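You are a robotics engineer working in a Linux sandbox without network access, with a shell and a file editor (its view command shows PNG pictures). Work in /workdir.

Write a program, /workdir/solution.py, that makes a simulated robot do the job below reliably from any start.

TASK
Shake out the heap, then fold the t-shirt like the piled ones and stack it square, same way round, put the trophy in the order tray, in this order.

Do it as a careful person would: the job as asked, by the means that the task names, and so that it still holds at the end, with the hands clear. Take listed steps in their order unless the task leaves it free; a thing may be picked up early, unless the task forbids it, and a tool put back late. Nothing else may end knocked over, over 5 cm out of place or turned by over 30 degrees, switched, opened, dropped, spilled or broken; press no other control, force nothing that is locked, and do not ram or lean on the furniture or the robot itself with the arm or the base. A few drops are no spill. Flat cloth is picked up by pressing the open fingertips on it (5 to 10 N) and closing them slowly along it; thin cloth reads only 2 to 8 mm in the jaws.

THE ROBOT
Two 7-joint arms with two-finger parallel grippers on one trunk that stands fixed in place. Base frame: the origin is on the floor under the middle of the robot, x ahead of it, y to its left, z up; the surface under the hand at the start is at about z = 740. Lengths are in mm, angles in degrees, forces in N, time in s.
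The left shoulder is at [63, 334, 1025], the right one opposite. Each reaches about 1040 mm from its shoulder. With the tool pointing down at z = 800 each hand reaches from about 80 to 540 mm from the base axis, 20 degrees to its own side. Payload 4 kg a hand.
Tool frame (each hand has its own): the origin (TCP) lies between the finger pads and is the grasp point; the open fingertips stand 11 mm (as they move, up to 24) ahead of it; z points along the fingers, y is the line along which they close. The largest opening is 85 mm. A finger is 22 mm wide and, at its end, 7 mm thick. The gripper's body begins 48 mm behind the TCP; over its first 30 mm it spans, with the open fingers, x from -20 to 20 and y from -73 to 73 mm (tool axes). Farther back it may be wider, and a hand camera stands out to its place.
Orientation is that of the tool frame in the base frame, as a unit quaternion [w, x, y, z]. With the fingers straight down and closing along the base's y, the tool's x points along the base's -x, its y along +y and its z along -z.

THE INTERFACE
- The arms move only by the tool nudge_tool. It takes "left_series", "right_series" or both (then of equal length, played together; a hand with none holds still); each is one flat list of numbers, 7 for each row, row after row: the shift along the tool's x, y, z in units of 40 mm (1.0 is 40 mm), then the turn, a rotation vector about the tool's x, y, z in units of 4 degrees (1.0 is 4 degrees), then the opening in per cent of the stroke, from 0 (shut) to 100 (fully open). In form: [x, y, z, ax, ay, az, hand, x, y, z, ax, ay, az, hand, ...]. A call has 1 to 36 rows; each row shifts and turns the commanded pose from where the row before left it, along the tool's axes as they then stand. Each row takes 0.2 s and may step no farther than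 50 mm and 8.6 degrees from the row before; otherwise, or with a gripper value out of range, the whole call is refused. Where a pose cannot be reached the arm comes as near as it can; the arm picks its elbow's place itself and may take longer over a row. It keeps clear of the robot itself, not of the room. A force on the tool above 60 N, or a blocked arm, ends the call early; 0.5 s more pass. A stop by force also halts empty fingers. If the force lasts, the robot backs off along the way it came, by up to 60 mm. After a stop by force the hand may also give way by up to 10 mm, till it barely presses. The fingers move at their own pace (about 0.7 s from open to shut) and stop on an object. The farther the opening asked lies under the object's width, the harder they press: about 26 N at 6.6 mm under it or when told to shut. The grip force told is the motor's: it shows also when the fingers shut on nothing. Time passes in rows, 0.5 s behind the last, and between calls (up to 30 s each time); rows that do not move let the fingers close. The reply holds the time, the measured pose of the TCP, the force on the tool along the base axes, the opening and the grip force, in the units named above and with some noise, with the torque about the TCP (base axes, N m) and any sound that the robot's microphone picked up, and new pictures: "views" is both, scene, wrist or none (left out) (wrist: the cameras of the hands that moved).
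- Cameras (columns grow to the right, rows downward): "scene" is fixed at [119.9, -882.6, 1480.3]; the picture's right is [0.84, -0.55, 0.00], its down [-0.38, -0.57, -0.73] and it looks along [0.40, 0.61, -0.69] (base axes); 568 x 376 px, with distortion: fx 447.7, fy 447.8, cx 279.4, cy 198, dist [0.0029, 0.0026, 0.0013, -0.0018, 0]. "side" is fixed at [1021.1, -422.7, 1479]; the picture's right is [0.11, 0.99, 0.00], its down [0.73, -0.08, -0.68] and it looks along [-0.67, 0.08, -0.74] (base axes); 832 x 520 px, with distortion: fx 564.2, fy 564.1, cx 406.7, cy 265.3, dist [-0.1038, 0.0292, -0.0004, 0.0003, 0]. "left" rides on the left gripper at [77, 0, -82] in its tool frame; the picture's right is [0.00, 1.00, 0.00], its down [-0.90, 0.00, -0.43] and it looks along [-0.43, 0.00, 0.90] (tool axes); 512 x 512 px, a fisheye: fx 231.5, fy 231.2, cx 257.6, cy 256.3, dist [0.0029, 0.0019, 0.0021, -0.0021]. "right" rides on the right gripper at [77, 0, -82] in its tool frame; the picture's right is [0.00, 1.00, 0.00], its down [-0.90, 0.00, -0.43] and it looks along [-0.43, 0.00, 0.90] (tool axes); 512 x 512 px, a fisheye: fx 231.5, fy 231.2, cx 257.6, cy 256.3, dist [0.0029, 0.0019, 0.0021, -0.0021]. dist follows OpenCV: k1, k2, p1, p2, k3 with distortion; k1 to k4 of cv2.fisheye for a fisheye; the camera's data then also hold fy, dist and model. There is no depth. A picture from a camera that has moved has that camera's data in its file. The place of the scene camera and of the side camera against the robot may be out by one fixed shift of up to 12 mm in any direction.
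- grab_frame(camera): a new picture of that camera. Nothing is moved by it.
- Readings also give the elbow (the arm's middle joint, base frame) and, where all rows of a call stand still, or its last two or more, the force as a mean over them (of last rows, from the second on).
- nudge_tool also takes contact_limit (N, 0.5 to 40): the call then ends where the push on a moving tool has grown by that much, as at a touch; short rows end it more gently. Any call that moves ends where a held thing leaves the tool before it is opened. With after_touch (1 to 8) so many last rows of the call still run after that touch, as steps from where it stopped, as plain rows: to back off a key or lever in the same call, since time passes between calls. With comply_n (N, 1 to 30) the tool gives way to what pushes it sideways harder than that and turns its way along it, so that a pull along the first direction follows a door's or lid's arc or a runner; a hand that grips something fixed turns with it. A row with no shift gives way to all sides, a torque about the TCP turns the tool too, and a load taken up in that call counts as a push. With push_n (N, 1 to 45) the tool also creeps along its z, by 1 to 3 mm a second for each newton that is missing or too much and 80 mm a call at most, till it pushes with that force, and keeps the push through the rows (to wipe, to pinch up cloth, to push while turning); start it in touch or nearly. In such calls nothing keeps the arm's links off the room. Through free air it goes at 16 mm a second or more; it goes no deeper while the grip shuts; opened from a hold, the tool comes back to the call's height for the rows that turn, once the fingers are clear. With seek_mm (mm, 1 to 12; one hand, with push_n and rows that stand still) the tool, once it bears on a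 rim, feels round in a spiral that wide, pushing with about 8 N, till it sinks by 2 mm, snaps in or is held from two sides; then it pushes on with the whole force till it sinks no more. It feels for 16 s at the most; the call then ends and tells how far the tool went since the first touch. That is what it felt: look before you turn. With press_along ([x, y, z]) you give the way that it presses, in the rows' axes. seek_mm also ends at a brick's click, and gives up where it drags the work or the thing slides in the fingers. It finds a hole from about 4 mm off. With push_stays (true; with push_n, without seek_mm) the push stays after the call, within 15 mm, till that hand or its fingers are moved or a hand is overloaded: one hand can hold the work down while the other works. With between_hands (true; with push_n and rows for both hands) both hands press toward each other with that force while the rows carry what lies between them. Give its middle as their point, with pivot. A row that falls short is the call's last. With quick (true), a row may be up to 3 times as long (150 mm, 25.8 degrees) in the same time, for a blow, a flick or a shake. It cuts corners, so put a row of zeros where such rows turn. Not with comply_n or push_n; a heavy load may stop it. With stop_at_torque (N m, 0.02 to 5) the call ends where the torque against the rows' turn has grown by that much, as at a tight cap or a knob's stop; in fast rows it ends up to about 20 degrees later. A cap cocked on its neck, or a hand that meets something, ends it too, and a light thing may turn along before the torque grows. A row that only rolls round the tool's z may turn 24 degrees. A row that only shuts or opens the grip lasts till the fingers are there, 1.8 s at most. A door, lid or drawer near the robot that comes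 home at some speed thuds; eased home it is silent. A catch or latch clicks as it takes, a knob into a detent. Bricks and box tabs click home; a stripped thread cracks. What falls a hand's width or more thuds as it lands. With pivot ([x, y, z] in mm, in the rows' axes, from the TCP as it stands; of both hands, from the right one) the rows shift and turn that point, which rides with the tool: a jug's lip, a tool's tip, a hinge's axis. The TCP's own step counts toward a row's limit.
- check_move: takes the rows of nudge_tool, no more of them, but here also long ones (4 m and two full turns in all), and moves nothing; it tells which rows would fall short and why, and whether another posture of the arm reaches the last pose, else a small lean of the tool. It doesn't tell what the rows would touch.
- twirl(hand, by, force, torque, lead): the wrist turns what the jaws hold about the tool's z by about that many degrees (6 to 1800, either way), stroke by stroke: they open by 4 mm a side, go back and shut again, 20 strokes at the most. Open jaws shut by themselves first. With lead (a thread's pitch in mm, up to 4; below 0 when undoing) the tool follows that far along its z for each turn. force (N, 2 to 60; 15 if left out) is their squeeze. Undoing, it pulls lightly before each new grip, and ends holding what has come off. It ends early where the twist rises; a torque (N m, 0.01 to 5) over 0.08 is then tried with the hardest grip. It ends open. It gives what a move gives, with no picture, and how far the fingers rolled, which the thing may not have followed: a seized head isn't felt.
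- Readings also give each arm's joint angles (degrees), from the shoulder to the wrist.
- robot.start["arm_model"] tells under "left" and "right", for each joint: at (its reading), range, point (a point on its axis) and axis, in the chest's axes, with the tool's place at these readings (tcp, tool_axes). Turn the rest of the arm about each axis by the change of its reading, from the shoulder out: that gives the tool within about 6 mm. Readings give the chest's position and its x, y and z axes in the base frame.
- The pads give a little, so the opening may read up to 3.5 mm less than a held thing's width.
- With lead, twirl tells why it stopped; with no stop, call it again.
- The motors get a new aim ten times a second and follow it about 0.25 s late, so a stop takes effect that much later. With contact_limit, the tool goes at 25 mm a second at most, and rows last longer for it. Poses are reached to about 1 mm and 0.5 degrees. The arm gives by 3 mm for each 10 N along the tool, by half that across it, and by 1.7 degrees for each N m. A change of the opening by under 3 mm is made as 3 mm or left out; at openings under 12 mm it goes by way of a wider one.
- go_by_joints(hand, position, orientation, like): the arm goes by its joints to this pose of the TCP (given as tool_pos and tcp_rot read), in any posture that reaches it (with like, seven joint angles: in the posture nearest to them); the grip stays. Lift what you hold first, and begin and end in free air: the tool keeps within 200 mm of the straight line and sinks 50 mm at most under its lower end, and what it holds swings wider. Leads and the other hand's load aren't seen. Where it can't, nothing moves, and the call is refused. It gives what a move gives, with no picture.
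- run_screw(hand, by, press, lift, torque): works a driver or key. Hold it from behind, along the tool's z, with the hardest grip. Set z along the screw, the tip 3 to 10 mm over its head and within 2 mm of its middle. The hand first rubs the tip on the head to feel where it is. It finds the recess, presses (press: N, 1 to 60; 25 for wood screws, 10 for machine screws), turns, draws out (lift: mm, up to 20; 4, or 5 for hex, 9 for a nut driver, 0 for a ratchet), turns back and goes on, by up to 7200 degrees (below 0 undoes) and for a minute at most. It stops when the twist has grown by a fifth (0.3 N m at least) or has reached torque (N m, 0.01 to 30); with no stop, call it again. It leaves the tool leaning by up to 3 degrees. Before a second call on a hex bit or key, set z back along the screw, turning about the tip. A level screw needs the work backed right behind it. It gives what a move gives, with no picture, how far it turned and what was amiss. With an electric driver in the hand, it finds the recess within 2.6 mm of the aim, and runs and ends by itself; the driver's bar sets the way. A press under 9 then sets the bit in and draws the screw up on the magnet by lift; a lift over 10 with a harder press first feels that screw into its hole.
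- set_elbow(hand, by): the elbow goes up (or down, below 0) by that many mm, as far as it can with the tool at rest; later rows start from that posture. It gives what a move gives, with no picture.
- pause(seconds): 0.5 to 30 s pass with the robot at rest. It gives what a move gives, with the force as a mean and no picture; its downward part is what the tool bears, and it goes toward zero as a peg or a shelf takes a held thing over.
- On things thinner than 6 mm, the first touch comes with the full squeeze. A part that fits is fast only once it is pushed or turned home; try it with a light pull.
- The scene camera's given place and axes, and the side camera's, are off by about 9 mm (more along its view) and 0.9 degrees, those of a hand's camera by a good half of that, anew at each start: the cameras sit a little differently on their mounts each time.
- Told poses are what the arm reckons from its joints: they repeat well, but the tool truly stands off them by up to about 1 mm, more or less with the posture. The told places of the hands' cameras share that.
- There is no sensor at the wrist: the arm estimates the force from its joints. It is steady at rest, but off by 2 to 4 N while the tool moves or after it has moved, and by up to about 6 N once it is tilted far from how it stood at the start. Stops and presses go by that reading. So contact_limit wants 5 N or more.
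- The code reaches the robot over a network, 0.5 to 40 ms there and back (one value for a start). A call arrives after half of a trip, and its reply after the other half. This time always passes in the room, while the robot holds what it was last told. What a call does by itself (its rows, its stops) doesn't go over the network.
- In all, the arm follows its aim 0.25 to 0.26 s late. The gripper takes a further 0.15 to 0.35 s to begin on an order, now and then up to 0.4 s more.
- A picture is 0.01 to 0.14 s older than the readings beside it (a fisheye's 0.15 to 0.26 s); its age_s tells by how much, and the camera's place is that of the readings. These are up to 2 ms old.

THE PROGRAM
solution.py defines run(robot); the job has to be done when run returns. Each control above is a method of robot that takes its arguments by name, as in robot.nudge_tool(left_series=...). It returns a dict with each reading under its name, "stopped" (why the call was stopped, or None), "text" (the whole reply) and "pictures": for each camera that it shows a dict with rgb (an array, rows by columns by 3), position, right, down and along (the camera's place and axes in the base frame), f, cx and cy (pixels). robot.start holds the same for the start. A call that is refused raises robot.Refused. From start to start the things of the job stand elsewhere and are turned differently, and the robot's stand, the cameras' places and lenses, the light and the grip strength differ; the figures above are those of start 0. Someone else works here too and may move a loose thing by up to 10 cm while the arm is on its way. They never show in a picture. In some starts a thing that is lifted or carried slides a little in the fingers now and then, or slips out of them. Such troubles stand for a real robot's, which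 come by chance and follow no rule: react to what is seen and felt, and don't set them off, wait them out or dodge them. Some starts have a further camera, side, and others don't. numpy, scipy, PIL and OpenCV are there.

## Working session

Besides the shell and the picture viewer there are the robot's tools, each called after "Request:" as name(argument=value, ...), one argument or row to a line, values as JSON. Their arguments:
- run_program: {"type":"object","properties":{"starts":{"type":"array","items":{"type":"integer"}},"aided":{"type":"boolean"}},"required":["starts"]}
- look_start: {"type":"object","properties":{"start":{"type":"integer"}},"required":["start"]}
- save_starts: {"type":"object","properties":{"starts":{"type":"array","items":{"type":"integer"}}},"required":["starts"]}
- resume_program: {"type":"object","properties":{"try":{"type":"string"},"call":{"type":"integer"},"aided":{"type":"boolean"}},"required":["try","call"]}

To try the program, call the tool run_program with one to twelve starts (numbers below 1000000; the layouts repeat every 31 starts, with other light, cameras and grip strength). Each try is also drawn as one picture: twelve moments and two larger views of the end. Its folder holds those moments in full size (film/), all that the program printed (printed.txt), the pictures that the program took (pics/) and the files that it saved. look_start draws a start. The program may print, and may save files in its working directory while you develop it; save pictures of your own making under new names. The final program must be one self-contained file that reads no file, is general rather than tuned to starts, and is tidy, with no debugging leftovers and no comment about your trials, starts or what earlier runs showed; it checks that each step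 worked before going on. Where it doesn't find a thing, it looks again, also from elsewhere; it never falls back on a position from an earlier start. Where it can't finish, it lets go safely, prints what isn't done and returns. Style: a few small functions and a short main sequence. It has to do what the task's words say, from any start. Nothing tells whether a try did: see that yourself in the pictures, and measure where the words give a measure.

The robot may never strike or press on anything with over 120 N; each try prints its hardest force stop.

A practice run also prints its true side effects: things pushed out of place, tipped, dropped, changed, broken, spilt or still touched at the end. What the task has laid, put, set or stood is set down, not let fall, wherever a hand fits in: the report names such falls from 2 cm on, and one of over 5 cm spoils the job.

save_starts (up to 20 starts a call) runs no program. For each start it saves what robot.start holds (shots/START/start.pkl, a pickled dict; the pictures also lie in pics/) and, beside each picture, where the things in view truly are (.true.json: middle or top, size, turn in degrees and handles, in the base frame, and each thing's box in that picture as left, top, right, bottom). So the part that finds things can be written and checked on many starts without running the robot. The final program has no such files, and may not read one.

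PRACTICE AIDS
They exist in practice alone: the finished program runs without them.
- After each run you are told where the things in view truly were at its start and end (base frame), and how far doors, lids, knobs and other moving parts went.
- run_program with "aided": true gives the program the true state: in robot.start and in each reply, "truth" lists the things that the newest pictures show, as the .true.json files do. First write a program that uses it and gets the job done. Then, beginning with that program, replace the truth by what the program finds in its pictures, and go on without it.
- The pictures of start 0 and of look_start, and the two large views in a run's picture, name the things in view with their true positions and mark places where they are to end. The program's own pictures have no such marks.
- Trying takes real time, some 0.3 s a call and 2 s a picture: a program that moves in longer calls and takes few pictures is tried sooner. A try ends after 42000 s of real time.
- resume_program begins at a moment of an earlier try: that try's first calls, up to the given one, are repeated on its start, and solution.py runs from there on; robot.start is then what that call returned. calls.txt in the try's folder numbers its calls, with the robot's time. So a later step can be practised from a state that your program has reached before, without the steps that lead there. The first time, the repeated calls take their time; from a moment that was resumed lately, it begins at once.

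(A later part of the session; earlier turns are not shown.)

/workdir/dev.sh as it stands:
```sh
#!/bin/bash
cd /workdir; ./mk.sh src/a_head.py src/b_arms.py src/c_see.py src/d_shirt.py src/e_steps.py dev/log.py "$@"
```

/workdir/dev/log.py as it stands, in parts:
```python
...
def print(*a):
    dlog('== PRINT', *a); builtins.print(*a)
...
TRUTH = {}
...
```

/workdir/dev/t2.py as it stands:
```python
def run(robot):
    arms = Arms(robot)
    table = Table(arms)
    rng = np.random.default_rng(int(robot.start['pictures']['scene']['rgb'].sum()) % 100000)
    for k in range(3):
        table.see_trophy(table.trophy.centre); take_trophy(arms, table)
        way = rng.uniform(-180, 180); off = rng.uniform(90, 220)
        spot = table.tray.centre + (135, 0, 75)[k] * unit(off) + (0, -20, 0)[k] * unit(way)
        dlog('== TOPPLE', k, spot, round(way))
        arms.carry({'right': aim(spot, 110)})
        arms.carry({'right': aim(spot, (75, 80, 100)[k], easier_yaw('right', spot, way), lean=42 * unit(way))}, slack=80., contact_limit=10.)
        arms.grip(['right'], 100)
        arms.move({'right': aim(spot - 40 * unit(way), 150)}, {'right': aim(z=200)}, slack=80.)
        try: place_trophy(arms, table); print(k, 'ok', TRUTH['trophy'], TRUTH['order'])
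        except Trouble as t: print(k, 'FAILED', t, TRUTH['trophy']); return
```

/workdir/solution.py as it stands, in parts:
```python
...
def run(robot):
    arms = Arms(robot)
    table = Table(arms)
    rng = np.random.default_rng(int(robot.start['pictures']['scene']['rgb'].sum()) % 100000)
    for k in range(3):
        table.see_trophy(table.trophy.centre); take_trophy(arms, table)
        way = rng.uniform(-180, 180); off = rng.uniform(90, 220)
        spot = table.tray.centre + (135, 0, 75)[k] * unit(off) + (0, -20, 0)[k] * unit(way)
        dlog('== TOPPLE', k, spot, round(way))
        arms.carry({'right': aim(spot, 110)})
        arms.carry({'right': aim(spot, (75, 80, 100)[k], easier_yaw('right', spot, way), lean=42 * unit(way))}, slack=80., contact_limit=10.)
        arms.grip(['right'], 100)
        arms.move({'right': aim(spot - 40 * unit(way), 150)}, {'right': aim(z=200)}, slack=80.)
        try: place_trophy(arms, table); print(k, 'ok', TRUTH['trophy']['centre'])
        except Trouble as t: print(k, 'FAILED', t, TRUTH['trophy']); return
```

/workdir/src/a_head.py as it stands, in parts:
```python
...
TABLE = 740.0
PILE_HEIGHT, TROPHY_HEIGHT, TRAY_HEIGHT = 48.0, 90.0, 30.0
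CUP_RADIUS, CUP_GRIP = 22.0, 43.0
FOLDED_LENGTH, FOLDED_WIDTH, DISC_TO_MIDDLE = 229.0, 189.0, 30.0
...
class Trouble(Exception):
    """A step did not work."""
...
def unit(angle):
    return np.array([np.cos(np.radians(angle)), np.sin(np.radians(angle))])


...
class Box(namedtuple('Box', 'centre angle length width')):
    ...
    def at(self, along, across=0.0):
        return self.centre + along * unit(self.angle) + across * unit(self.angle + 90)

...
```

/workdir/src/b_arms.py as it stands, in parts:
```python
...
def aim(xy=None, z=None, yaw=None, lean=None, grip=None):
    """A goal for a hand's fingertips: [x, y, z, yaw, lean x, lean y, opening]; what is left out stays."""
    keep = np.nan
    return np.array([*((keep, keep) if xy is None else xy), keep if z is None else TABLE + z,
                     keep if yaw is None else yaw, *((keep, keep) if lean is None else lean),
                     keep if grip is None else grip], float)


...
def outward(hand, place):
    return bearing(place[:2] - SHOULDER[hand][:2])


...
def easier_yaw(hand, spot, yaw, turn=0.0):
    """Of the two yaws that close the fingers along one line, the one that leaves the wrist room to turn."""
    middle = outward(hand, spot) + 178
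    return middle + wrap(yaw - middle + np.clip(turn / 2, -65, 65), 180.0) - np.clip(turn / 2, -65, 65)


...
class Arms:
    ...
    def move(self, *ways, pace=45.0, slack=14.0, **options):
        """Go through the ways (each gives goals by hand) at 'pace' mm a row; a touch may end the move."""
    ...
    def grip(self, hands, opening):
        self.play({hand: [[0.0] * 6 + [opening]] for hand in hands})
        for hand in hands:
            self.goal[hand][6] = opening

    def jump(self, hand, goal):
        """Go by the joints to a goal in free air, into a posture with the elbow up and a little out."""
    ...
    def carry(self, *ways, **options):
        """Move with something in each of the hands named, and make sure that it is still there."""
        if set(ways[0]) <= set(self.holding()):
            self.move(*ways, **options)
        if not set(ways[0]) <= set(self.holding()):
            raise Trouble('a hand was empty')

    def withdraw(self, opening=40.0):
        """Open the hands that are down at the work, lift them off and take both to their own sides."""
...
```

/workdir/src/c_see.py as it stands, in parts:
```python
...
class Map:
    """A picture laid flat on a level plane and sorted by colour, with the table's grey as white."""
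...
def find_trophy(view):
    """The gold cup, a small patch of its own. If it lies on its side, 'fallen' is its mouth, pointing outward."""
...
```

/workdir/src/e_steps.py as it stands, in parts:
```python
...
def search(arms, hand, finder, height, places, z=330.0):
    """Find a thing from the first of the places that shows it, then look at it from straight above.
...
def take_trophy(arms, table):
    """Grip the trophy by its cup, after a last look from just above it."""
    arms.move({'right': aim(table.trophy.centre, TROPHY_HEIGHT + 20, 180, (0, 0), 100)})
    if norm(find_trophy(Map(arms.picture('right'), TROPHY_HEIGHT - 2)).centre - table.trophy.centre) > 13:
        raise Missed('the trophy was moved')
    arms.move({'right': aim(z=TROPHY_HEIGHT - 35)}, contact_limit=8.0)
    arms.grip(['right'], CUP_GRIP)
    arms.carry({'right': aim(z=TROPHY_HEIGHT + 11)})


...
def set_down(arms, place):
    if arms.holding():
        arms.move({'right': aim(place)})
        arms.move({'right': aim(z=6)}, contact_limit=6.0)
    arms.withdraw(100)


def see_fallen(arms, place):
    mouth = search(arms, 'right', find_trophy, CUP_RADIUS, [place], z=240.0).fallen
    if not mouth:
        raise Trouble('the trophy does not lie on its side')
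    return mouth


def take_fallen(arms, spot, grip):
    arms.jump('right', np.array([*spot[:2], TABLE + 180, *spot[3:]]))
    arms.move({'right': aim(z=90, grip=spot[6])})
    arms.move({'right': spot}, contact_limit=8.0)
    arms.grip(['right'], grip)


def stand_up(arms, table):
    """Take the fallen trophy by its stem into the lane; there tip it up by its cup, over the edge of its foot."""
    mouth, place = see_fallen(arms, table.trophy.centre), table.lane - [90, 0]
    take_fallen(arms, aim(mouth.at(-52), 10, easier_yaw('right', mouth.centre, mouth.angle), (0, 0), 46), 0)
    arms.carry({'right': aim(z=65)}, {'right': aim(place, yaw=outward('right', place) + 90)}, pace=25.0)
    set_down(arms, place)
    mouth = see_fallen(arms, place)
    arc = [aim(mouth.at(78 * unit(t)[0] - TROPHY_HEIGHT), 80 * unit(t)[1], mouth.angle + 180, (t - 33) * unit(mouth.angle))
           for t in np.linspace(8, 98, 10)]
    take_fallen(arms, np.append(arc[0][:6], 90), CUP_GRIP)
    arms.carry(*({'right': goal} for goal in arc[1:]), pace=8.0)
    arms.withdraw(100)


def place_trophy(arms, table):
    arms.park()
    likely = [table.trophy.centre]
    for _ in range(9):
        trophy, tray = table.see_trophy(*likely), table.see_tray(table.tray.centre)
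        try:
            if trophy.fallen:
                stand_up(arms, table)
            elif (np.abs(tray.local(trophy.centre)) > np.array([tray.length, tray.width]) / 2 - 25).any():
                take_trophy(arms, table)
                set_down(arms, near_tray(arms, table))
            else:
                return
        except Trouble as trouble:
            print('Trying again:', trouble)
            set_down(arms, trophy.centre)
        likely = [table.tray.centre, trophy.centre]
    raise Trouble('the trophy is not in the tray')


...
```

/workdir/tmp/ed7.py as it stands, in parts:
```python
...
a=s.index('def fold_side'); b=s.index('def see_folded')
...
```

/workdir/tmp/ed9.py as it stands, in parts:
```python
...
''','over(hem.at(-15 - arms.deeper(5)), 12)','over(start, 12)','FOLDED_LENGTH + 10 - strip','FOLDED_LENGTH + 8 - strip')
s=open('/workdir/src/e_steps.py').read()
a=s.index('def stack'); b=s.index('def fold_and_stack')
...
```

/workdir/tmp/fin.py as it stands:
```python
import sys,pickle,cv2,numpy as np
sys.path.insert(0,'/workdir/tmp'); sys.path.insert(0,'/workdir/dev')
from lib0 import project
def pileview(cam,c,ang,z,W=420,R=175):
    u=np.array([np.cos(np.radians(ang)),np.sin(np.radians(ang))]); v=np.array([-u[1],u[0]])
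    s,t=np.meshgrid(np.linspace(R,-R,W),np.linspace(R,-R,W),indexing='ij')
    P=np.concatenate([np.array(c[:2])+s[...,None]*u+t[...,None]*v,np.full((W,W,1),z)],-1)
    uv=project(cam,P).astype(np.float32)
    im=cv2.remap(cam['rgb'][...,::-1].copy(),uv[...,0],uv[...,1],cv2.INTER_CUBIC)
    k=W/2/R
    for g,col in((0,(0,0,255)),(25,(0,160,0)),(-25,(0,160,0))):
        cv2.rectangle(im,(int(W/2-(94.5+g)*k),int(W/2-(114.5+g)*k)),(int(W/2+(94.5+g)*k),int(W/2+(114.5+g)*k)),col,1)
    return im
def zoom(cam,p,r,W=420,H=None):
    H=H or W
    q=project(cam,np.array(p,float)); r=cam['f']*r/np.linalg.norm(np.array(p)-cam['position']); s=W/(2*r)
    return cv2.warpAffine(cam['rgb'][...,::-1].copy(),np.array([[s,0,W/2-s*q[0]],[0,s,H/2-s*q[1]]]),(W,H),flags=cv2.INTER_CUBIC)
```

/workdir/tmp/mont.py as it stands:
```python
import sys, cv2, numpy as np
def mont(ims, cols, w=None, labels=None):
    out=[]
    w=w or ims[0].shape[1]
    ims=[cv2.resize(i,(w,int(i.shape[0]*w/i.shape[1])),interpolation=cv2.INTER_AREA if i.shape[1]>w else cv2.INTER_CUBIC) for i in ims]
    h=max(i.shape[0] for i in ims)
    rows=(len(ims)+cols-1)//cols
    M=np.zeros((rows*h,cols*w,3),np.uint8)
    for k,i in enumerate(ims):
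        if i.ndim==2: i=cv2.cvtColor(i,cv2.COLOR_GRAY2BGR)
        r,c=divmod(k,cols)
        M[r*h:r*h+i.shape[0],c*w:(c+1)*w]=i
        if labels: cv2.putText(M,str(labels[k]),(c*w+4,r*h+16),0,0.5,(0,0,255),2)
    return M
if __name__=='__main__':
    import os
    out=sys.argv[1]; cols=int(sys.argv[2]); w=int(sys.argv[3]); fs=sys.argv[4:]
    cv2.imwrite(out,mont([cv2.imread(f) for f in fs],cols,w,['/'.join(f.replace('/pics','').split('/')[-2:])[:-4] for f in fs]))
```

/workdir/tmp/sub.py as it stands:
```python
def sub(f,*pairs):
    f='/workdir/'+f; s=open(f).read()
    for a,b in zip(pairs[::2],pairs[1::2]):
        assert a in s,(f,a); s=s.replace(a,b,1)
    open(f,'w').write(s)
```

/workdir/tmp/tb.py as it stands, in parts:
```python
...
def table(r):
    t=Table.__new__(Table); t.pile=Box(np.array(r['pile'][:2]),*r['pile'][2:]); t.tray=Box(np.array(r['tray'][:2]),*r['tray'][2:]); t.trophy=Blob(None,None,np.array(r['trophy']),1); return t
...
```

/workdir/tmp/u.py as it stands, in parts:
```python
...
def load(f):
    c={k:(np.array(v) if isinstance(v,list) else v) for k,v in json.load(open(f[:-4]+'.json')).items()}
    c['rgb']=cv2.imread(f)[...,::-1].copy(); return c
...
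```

Request:
run_program(
  starts=[435,446,449,464,466,477,480,495],
  aided=true,
)

```text
start 435: the program ran to its end; ended at 389 s after 211 calls; force stops 0; side effects: none; picture: runs/045_start435/film.png
truly, at the start (base frame, mm): printed yellow t-shirt middle [679.0, 358.0, 772.0], its own corners (two of the hem, then the upper outer ends) [[689.0, 280.0, 741.0], [675.0, 351.0, 741.0], [773.0, 415.0, 741.0], [606.0, 298.0, 741.0]], the middle of its top edge [695.0, 444.0, 745.0], 20% lying open; trophy middle [411.0, -558.0, 785.0], turned 170.0 degrees; order tray top [572.0, -599.0, 744.0], turned -90.0 degrees; folded yellow t-shirt middle [446.0, 103.0, 777.0], turned -76.0 degrees; folded yellow t-shirt middle [459.0, 105.0, 756.0], turned -78.0 degrees; shirt board middle [453.0, 102.0, 743.0], turned -77.0 degrees; order tray middle [572.0, -599.0, 755.0], turned -90.0 degrees
truly, at the end (base frame, mm): printed yellow t-shirt middle [679.0, 358.0, 772.0], its own corners (two of the hem, then the upper outer ends) [[689.0, 280.0, 741.0], [675.0, 351.0, 741.0], [773.0, 415.0, 741.0], [606.0, 298.0, 741.0]], the middle of its top edge [695.0, 444.0, 745.0], 20% lying open; trophy middle [572.0, -601.0, 789.0], turned -79.0 degrees; order tray top [571.0, -602.0, 744.0], turned -89.0 degrees; order tray middle [571.0, -602.0, 755.0], turned -89.0 degrees
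0 ok [572.0, -600.0, 789.0]
1 ok [579.0, -613.0, 789.0]
2 ok [572.0, -601.0, 789.0]

start 446: the program ran to its end; ended at 381 s after 211 calls; force stops 0; side effects: none; picture: runs/045_start446/film.png
truly, at the start (base frame, mm): printed yellow t-shirt middle [724.0, 499.0, 772.0], its own corners (two of the hem, then the upper outer ends) [[730.0, 420.0, 741.0], [720.0, 492.0, 741.0], [821.0, 551.0, 741.0], [648.0, 442.0, 741.0]], the middle of its top edge [744.0, 583.0, 745.0], 21% lying open; trophy middle [366.0, -395.0, 785.0], turned -36.0 degrees; order tray top [562.0, -366.0, 744.0], turned -87.0 degrees; folded yellow t-shirt middle [494.0, 280.0, 777.0], turned -86.0 degrees; folded yellow t-shirt middle [507.0, 275.0, 756.0], turned -88.0 degrees; shirt board middle [501.0, 277.0, 743.0], turned -87.0 degrees; order tray middle [562.0, -366.0, 755.0], turned -87.0 degrees
truly, at the end (base frame, mm): printed yellow t-shirt middle [724.0, 499.0, 772.0], its own corners (two of the hem, then the upper outer ends) [[730.0, 420.0, 741.0], [720.0, 492.0, 741.0], [821.0, 551.0, 741.0], [648.0, 442.0, 741.0]], the middle of its top edge [744.0, 583.0, 745.0], 21% lying open; trophy middle [559.0, -374.0, 789.0], turned -60.0 degrees; order tray top [565.0, -373.0, 744.0], turned -85.0 degrees; order tray middle [565.0, -373.0, 755.0], turned -85.0 degrees; folded yellow t-shirt middle [494.0, 280.0, 777.0], turned -86.0 degrees; folded yellow t-shirt middle [507.0, 275.0, 756.0], turned -88.0 degrees; shirt board middle [501.0, 277.0, 743.0], turned -87.0 degrees
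0 ok [560.0, -368.0, 789.0]
1 ok [561.0, -347.0, 789.0]
2 ok [559.0, -374.0, 789.0]

start 449: the program ran to its end; ended at 402 s after 232 calls; force stops 0; side effects: none; picture: runs/045_start449/film.png
truly, at the start (base frame, mm): printed yellow t-shirt middle [738.0, 430.0, 772.0], its own corners (two of the hem, then the upper outer ends) [[734.0, 351.0, 741.0], [734.0, 424.0, 741.0], [841.0, 469.0, 741.0], [656.0, 383.0, 741.0]], the middle of its top edge [769.0, 511.0, 745.0], 21% lying open; trophy middle [427.0, -486.0, 785.0], turned -155.0 degrees; order tray top [605.0, -408.0, 744.0], turned -79.0 degrees; folded yellow t-shirt middle [519.0, 175.0, 777.0], turned -91.0 degrees; folded yellow t-shirt middle [530.0, 165.0, 756.0], turned -93.0 degrees; shirt board middle [526.0, 172.0, 743.0], turned -92.0 degrees; order tray middle [605.0, -408.0, 755.0], turned -79.0 degrees
truly, at the end (base frame, mm): printed yellow t-shirt middle [738.0, 430.0, 772.0], its own corners (two of the hem, then the upper outer ends) [[734.0, 351.0, 741.0], [734.0, 424.0, 741.0], [841.0, 469.0, 741.0], [656.0, 383.0, 741.0]], the middle of its top edge [769.0, 511.0, 745.0], 21% lying open; trophy middle [614.0, -414.0, 789.0], turned 117.0 degrees; order tray top [614.0, -414.0, 744.0], turned -76.0 degrees; order tray middle [614.0, -414.0, 755.0], turned -76.0 degrees
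0 ok [603.0, -410.0, 789.0]
1 ok [612.0, -412.0, 789.0]
2 ok [614.0, -414.0, 789.0]

start 464: the program ran to its end; ended at 371 s after 211 calls; force stops 0; side effects: none; picture: runs/045_start464/film.png
truly, at the start (base frame, mm): printed yellow t-shirt middle [568.0, 416.0, 772.0], its own corners (two of the hem, then the upper outer ends) [[573.0, 337.0, 741.0], [564.0, 409.0, 741.0], [666.0, 467.0, 741.0], [492.0, 360.0, 741.0]], the middle of its top edge [589.0, 500.0, 745.0], 21% lying open; trophy middle [307.0, -450.0, 785.0], turned -153.0 degrees; order tray top [566.0, -497.0, 744.0], turned -116.0 degrees; folded yellow t-shirt middle [403.0, 168.0, 777.0], turned -95.0 degrees; folded yellow t-shirt middle [412.0, 154.0, 756.0], turned -98.0 degrees; shirt board middle [409.0, 164.0, 743.0], turned -97.0 degrees
truly, at the end (base frame, mm): printed yellow t-shirt middle [568.0, 416.0, 772.0], its own corners (two of the hem, then the upper outer ends) [[573.0, 337.0, 741.0], [564.0, 409.0, 741.0], [666.0, 467.0, 741.0], [492.0, 360.0, 741.0]], the middle of its top edge [589.0, 500.0, 745.0], 21% lying open; trophy middle [562.0, -498.0, 789.0], turned 20.0 degrees; order tray top [568.0, -497.0, 744.0], turned -115.0 degrees; order tray middle [568.0, -497.0, 755.0], turned -115.0 degrees; folded yellow t-shirt middle [403.0, 168.0, 777.0], turned -95.0 degrees
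0 ok [569.0, -496.0, 789.0]
1 ok [571.0, -483.0, 789.0]
2 ok [562.0, -498.0, 789.0]

start 466: the program ran to its end; ended at 490 s after 281 calls; force stops 0; side effects: none; picture: runs/045_start466/film.png
truly, at the start (base frame, mm): printed yellow t-shirt middle [679.0, 358.0, 772.0], its own corners (two of the hem, then the upper outer ends) [[689.0, 280.0, 741.0], [675.0, 351.0, 741.0], [773.0, 415.0, 741.0], [606.0, 298.0, 741.0]], the middle of its top edge [695.0, 444.0, 745.0], 20% lying open; trophy middle [411.0, -558.0, 785.0], turned 170.0 degrees; order tray top [572.0, -599.0, 744.0], turned -90.0 degrees; folded yellow t-shirt middle [446.0, 103.0, 777.0], turned -76.0 degrees; folded yellow t-shirt middle [459.0, 105.0, 756.0], turned -78.0 degrees; shirt board middle [453.0, 102.0, 743.0], turned -77.0 degrees; order tray middle [572.0, -599.0, 755.0], turned -90.0 degrees
truly, at the end (base frame, mm): printed yellow t-shirt middle [679.0, 358.0, 772.0], its own corners (two of the hem, then the upper outer ends) [[689.0, 280.0, 741.0], [675.0, 351.0, 741.0], [773.0, 415.0, 741.0], [606.0, 298.0, 741.0]], the middle of its top edge [695.0, 444.0, 745.0], 20% lying open; trophy middle [576.0, -600.0, 789.0], turned 12.0 degrees; order tray top [580.0, -600.0, 744.0], turned -91.0 degrees; order tray middle [580.0, -600.0, 755.0], turned -91.0 degrees
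Trying again: a hand was empty
0 ok [570.0, -603.0, 789.0]
1 ok [577.0, -601.0, 789.0]
2 ok [576.0, -600.0, 789.0]

start 477: the program ran to its end; ended at 356 s after 223 calls; force stops 0; side effects: trophy was let fall 3 cm into its place; picture: runs/045_start477/film.png
truly, at the start (base frame, mm): printed yellow t-shirt middle [724.0, 499.0, 772.0], its own corners (two of the hem, then the upper outer ends) [[730.0, 420.0, 741.0], [720.0, 492.0, 741.0], [821.0, 551.0, 741.0], [648.0, 442.0, 741.0]], the middle of its top edge [744.0, 583.0, 745.0], 21% lying open; trophy middle [366.0, -395.0, 785.0], turned -36.0 degrees; order tray top [562.0, -366.0, 744.0], turned -87.0 degrees; folded yellow t-shirt middle [494.0, 280.0, 777.0], turned -86.0 degrees; folded yellow t-shirt middle [507.0, 275.0, 756.0], turned -88.0 degrees; shirt board middle [501.0, 277.0, 743.0], turned -87.0 degrees; order tray middle [562.0, -366.0, 755.0], turned -87.0 degrees
truly, at the end (base frame, mm): printed yellow t-shirt middle [724.0, 499.0, 772.0], its own corners (two of the hem, then the upper outer ends) [[730.0, 420.0, 741.0], [720.0, 492.0, 741.0], [821.0, 551.0, 741.0], [648.0, 442.0, 741.0]], the middle of its top edge [744.0, 583.0, 745.0], 21% lying open; trophy middle [480.0, -271.0, 761.0], turned 28.0 degrees; order tray top [552.0, -342.0, 744.0], turned -94.0 degrees; order tray middle [552.0, -342.0, 755.0], turned -94.0 degrees; folded yellow t-shirt middle [494.0, 280.0, 777.0], turned -86.0 degrees; folded yellow t-shirt middle [507.0, 275.0, 756.0], turned -88.0 degrees; shirt board middle [501.0, 277.0, 743.0], turned -87.0 degrees
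Trying again: a hand was empty
Trying again: a hand was empty
Trying again: a hand was empty
Trying again: a hand was empty
Trying again: a hand was empty
Trying again: a hand was empty
Trying again: a hand was empty
Trying again: a hand was empty
Trying again: a hand was empty
0 FAILED the trophy is not in the tray {'name': 'trophy', 'centre': [481.0, -273.0, 761.0], 'size': [44.0, 44.0, 90.0], 'yaw': 26.0, 'tilt': 89, 'foot_top_z': [739.0, 784.0]}

start 480: the program ran to its end; ended at 314 s after 180 calls; force stops 0; side effects: none; picture: runs/045_start480/film.png
truly, at the start (base frame, mm): printed yellow t-shirt middle [738.0, 430.0, 772.0], its own corners (two of the hem, then the upper outer ends) [[734.0, 351.0, 741.0], [734.0, 424.0, 741.0], [841.0, 469.0, 741.0], [656.0, 383.0, 741.0]], the middle of its top edge [769.0, 511.0, 745.0], 21% lying open; trophy middle [427.0, -486.0, 785.0], turned -155.0 degrees; order tray top [605.0, -408.0, 744.0], turned -79.0 degrees; folded yellow t-shirt middle [519.0, 175.0, 777.0], turned -91.0 degrees; folded yellow t-shirt middle [530.0, 165.0, 756.0], turned -93.0 degrees; shirt board middle [526.0, 172.0, 743.0], turned -92.0 degrees; order tray middle [605.0, -408.0, 755.0], turned -79.0 degrees
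truly, at the end (base frame, mm): printed yellow t-shirt middle [738.0, 430.0, 772.0], its own corners (two of the hem, then the upper outer ends) [[734.0, 351.0, 741.0], [734.0, 424.0, 741.0], [841.0, 469.0, 741.0], [656.0, 383.0, 741.0]], the middle of its top edge [769.0, 511.0, 745.0], 21% lying open; trophy middle [603.0, -410.0, 789.0], turned 114.0 degrees; order tray top [604.0, -409.0, 744.0], turned -79.0 degrees; order tray middle [604.0, -409.0, 755.0], turned -79.0 degrees; folded yellow t-shirt middle [519.0, 175.0, 777.0], turned -91.0 degrees
0 ok [605.0, -411.0, 789.0]
1 ok [614.0, -403.0, 789.0]
2 ok [603.0, -410.0, 789.0]

start 495: the program ran to its end; ended at 380 s after 223 calls; force stops 0; side effects: none; picture: runs/045_start495/film.png
truly, at the start (base frame, mm): printed yellow t-shirt middle [568.0, 416.0, 772.0], its own corners (two of the hem, then the upper outer ends) [[573.0, 337.0, 741.0], [564.0, 409.0, 741.0], [666.0, 467.0, 741.0], [492.0, 360.0, 741.0]], the middle of its top edge [589.0, 500.0, 745.0], 21% lying open; trophy middle [307.0, -450.0, 785.0], turned -153.0 degrees; order tray top [566.0, -497.0, 744.0], turned -116.0 degrees; folded yellow t-shirt middle [403.0, 168.0, 777.0], turned -95.0 degrees; folded yellow t-shirt middle [412.0, 154.0, 756.0], turned -98.0 degrees; shirt board middle [409.0, 164.0, 743.0], turned -97.0 degrees; order tray middle [566.0, -497.0, 755.0], turned -116.0 degrees
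truly, at the end (base frame, mm): printed yellow t-shirt middle [568.0, 416.0, 772.0], its own corners (two of the hem, then the upper outer ends) [[573.0, 337.0, 741.0], [564.0, 409.0, 741.0], [666.0, 467.0, 741.0], [492.0, 360.0, 741.0]], the middle of its top edge [589.0, 500.0, 745.0], 21% lying open; trophy middle [441.0, -544.0, 761.0], turned 106.0 degrees; order tray top [539.0, -515.0, 744.0], turned -109.0 degrees; order tray middle [539.0, -515.0, 755.0], turned -109.0 degrees; folded yellow t-shirt middle [403.0, 168.0, 777.0], turned -95.0 degrees
Trying again: a hand was empty
Trying again: a hand was empty
Trying again: a hand was empty
Trying again: a hand was empty
Trying again: a hand was empty
Trying again: a hand was empty
Trying again: a hand was empty
Trying again: a hand was empty
Trying again: a hand was empty
0 FAILED the trophy is not in the tray {'name': 'trophy', 'centre': [444.0, -543.0, 761.0], 'size': [44.0, 44.0, 90.0], 'yaw': 106.0, 'tilt': 89, 'foot_top_z': [739.0, 784.0]}
```

```bash
cd /workdir; for s in 477 495 466; do grep -A6 "== stand_up" runs/045_start$s/log.txt | head -16 | sed 's/| l [^|]*|/|/; s/: the force on.*|/|/' | cut -c1-170; done; grep -h -A1 "take_fallen 2r" runs/045*/log.txt | grep "^.grip" | sed 's/.*| r \[[0-9-]*,[0-9-]*,//; s/\] F.*w/ w/; s/ J.*//' | tr '\n' ';';  grep -h "stand_up 18r" runs/045*/log.txt | sed 's/.*| r//' ; cat > tmp/t.py <<'E'
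import sys,pickle,re
sys.path.insert(0,'/workdir/tmp')
from u import *
ims=[]
for s in (477,495,466):
    d=f'/workdir/runs/045_start{s}'; 
    for p in re.findall(r'== stand_up\n<(p\d+)',open(d+'/log.txt').read())[:2]:
        cam=pickle.load(open(f'{d}/{p}.pkl','rb'))['pics']['right']; m=find_trophy(Map(cam,22.)).fallen
        im=pileview(cam,m.at(-52),m.angle,762,480,80)
        for k in(-1,1): cv2.rectangle(im,(240+k*59,207),(240+k*80,273),(0,0,255))
        ims.append(im)
cv2.imwrite('/workdir/tmp/a.jpg',mont(ims,4,400))
E
python3 tmp/t.py
```

```text
== stand_up
<p21 right t=152.4 real=157>
    find_trophy [ 508. -277.] [ 528. -266.] 26.5 0x0 {'centre': [489.0, -286.0, 762.0], 'yaw': 26.0, 'tilt': 89}
[take_fallen 2r] t=156.2 real=161  | r [482,-288,90] F[0,1,0] w38.6 J[-12,32,-25,106,18,45,4]
[take_fallen 2r] t=159.6 real=164 stopped in row 2 (right hand)| r [483,-289,30] F[1,1,1] w38.6 J[-9,38,-20,110,22,35,0]
[grip 1r] t=161.1 real=166  | r [483,-289,32] F[0,2,5] w0.0 J[-9,38,-21,109,22,36,1]
!! stand_up Trouble('a hand was empty')
--
== stand_up
<p25 right t=176.8 real=185>
    find_trophy [ 505. -277.] [ 527. -266.] 25.4 0x0 {'centre': [489.0, -286.0, 761.0], 'yaw': 26.0, 'tilt': 89}
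[take_fallen 2r] t=180.5 real=189  | r [480,-289,90] F[0,1,0] w38.6 J[-12,32,-25,107,18,45,2]
[take_fallen 2r] t=183.9 real=192 stopped in row 2 (right hand)| r [480,-288,30] F[-1,1,2] w38.6 J[-9,38,-21,110,22,35,0]
[grip 1r] t=185.4 real=194  | r [481,-287,32] F[1,1,4] w0.0 J[-9,38,-21,110,22,36,0]
!! stand_up Trouble('a hand was empty')
--
== stand_up
<p21 right t=155.3 real=163>
    find_trophy [ 478. -545.] [ 494. -566.] -52.0 0x0 {'centre': [468.0, -531.0, 762.0], 'yaw': 127.0, 'tilt': 89}
[take_fallen 2r] t=160.0 real=168  | r [462,-524,91] F[2,-1,1] w38.8 J[-38,34,-18,102,13,47,-38]
[take_fallen 2r] t=163.4 real=171 stopped in row 2 (right hand)| r [462,-525,29] F[-1,0,4] w38.8 J[-37,40,-16,105,17,38,-41]
[grip 1r] t=164.9 real=173  | r [462,-526,32] F[0,0,5] w0.0 J[-37,40,-16,105,17,38,-41]
!! stand_up Trouble('a hand was empty')
--
== stand_up
<p25 right t=180.7 real=192>
    find_trophy [ 475. -547.] [ 490. -568.] -53.3 0x0 {'centre': [465.0, -532.0, 761.0], 'yaw': 126.0, 'tilt': 89}
[take_fallen 2r] t=185.8 real=196  | r [458,-527,90] F[0,0,1] w38.8 J[-39,33,-18,103,15,46,-40]
[take_fallen 2r] t=189.3 real=199 stopped in row 2 (right hand)| r [459,-525,29] F[-1,0,4] w38.8 J[-37,40,-16,105,16,37,-42]
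[grip 1r] t=190.6 real=201  | r [459,-527,31] F[-1,-1,6] w0.0 J[-37,39,-16,105,16,38,-41]
!! stand_up Trouble('a hand was empty')
--
== stand_up
<p21 right t=150.5 real=153>
    find_trophy [ 544. -483.] [ 566. -476.] 17.0 0x0 {'centre': [525.0, -489.0, 762.0], 'yaw': -163.0, 'tilt': 89}
[take_fallen 2r] t=153.5 real=156  | r [517,-491,90] F[0,-2,-1] w39.5 J[-38,39,-29,94,22,53,18]
[take_fallen 2r] t=157.4 real=159  | r [516,-492,9] F[3,0,-2] w39.5 J[-34,46,-24,98,26,41,14]
[grip 1r] t=158.7 real=160  | r [516,-492,9] F[3,0,-2] w0.0 J[-34,46,-24,98,26,41,14]
!! stand_up Trouble('a hand was empty')
--
== stand_up
<p25 right t=173.2 real=177>
    find_trophy [ 605. -492.] [ 628. -485.] 17.7 0x0 {'centre': [588.0, -498.0, 762.0], 'yaw': -163.0, 'tilt': 89}
[take_fallen 2r] t=176.4 real=180  | r [577,-500,90] F[1,-1,-1] w39.3 J[-30,45,-22,80,18,59,23]
[take_fallen 2r] t=180.1 real=184  | r [579,-501,10] F[1,-3,1] w39.3 J[-29,51,-19,84,20,48,20]
[grip 1r] t=181.2 real=185  | r [579,-501,11] F[2,0,0] w21.3 J[-29,51,-19,84,20,48,21]
[stand_up 15r] t=184.8 real=190  | r [461,-266,63] F[1,-2,-3] w21.3 J[14,31,7,112,-6,38,-84]
--
9 w20.0;11 w43.7;31 w19.6;11 w43.7;15 w32.3;11 w43.5;31 w19.2;11 w43.5;31 w19.6;12 w43.5;31 w20.4;10 w43.5;31 w19.6;12 w43.6;31 w19.2;11 w43.6;9 w0.0;11 w21.3;11 w43.7;31 w19.2;11 w43.7;32 w19.5;11 w43.7;32 w0.0;32 w0.0;32 w0.0;32 w0.0;32 w0.0;32 w0.0;32 w0.0;32 w0.0;32 w0.0;32 w19.5;11 w43.5;32 w0.0;31 w0.0;32 w0.0;31 w0.0;32 w0.0;31 w0.0;32 w0.0;32 w0.0;32 w0.0; [453,-217,79] F[0,0,-4] w43.7 J[60,61,16,89,35,78,-148]
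 [477,-313,80] F[-2,1,-2] w43.7 J[-54,72,-45,83,-10,74,127]
 [434,-28,81] F[2,2,2] w43.5 J[75,67,13,71,37,89,-141]
 [449,-24,80] F[1,0,0] w43.5 J[73,69,13,66,37,91,-140]
 [447,-103,79] F[-1,-3,3] w43.5 J[69,65,14,78,36,85,-145]
 [479,-197,80] F[1,-2,-4] w43.5 J[-40,78,-54,78,-1,76,118]
 [442,-139,81] F[1,1,3] w43.6 J[69,62,14,87,38,79,-147]
 [446,-141,81] F[0,2,3] w43.6 J[67,63,13,84,37,82,-147]
 [452,-219,80] F[1,-1,2] w43.7 J[59,62,15,88,35,80,-148]
 [464,-316,79] F[2,4,-4] w43.7 J[-59,73,-48,88,-7,70,124]
 [488,-313,79] F[4,3,-3] w43.7 J[-52,74,-46,78,-8,78,125]
 [497,-196,79] F[4,4,0] w43.5 J[-38,78,-52,74,-4,78,119]
```

View /workdir/tmp/a.jpg

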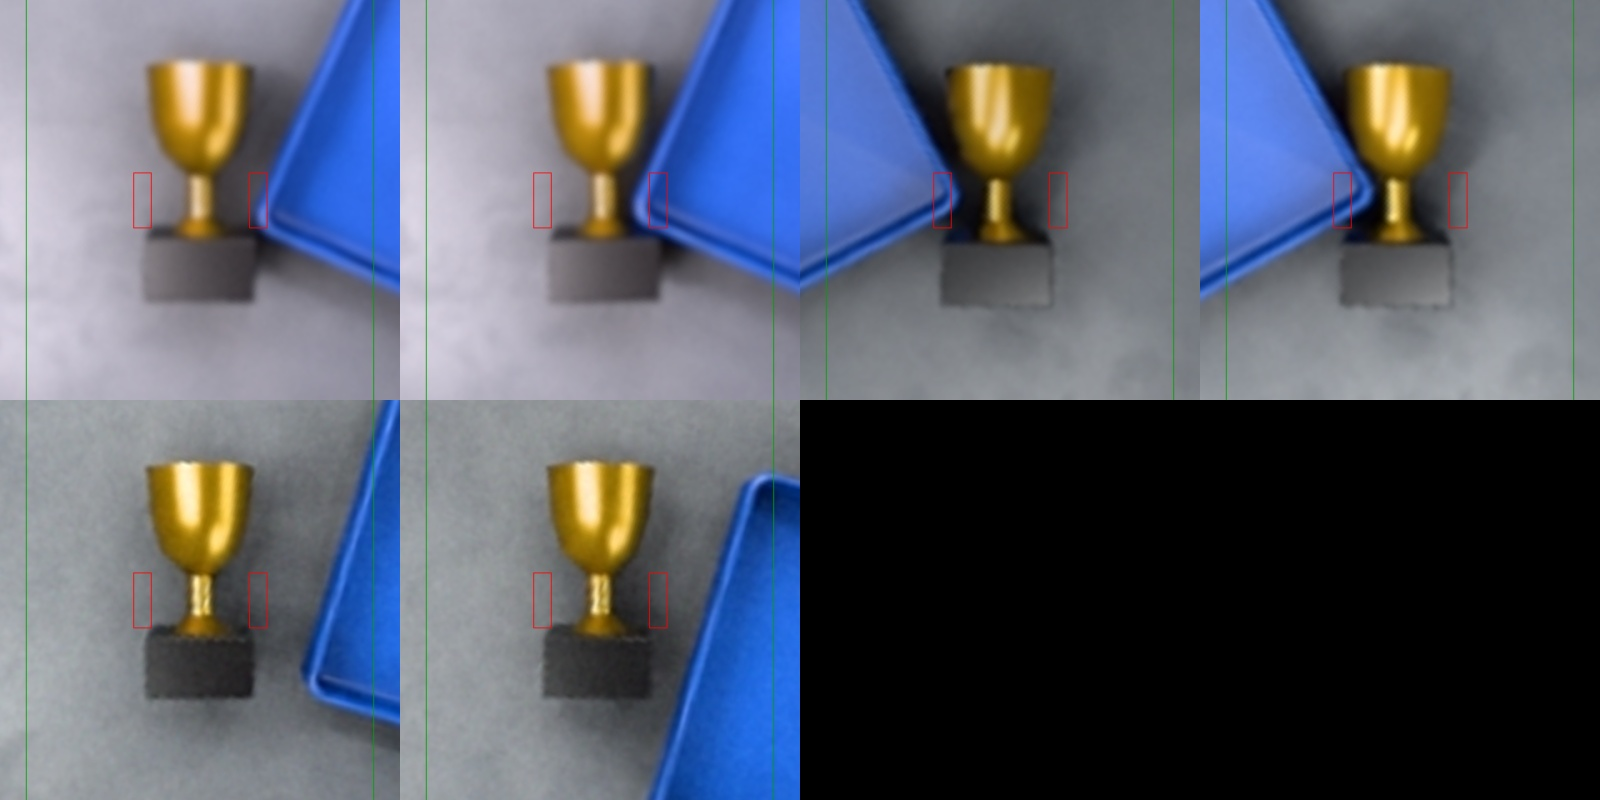

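```bash
cd /workdir/tmp && python3 - <<'E'
s=open('/workdir/src/e_steps.py').read()
a=s.index('def see_fallen'); b=s.index('def place_trophy')
s=s[:a]+'''def see_fallen(arms, place):
    mouth = search(arms, 'right', find_trophy, TROPHY_WIDTH / 2, [place], z=240.0).fallen
    if not mouth:
        raise Trouble('the trophy does not lie on its side')
    return mouth


def take_fallen(arms, spot):
    arms.jump('right', np.array([*spot[:2], TABLE + 180, *spot[3:]]))
    arms.move({'right': aim(z=90, grip=85)})
    arms.move({'right': spot}, contact_limit=8.0)
    arms.grip(['right'], TROPHY_GRIP)


def stand_up(arms, table):
    """Take the fallen trophy by its foot into the lane; there tip it up by its cup, over the edge of the foot."""
    mouth, place = see_fallen(arms, table.trophy.centre), table.lane - [90, 0]
    foot = mouth.at(11 - TROPHY_HEIGHT)
    take_fallen(arms, aim(foot, TRAY_HEIGHT + 2, easier_yaw('right', foot, mouth.angle), (0, 0)))
    arms.carry({'right': aim(z=85)}, {'right': aim(place, yaw=outward('right', place) + 90)}, pace=25.0)
    set_down(arms, place)
    mouth = see_fallen(arms, place)
    start, *arc = (aim(mouth.at(78 * unit(t)[0] - TROPHY_HEIGHT), 80 * unit(t)[1], mouth.angle + 180,
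                       (t - 33) * unit(mouth.angle)) for t in np.linspace(8, 98, 10))
    take_fallen(arms, start)
    arms.carry(*({'right': goal} for goal in arc), pace=8.0)
    arms.withdraw(100)


'''+s[b:]
s=s.replace('CUP_GRIP','TROPHY_GRIP')
open('/workdir/src/e_steps.py','w').write(s)
from sub import sub
sub('src/a_head.py',"CUP_RADIUS, CUP_GRIP = 22.0, 43.0","TROPHY_WIDTH, TROPHY_GRIP = 44.0, 43.0")
sub('dev/t2.py',"print(k, 'ok', TRUTH['trophy'], TRUTH['order'])","print(k, 'ok', TRUTH['trophy']['centre'])")
E
cd ..; ./dev.sh dev/t2.py
```

```text
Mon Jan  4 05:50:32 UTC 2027
```

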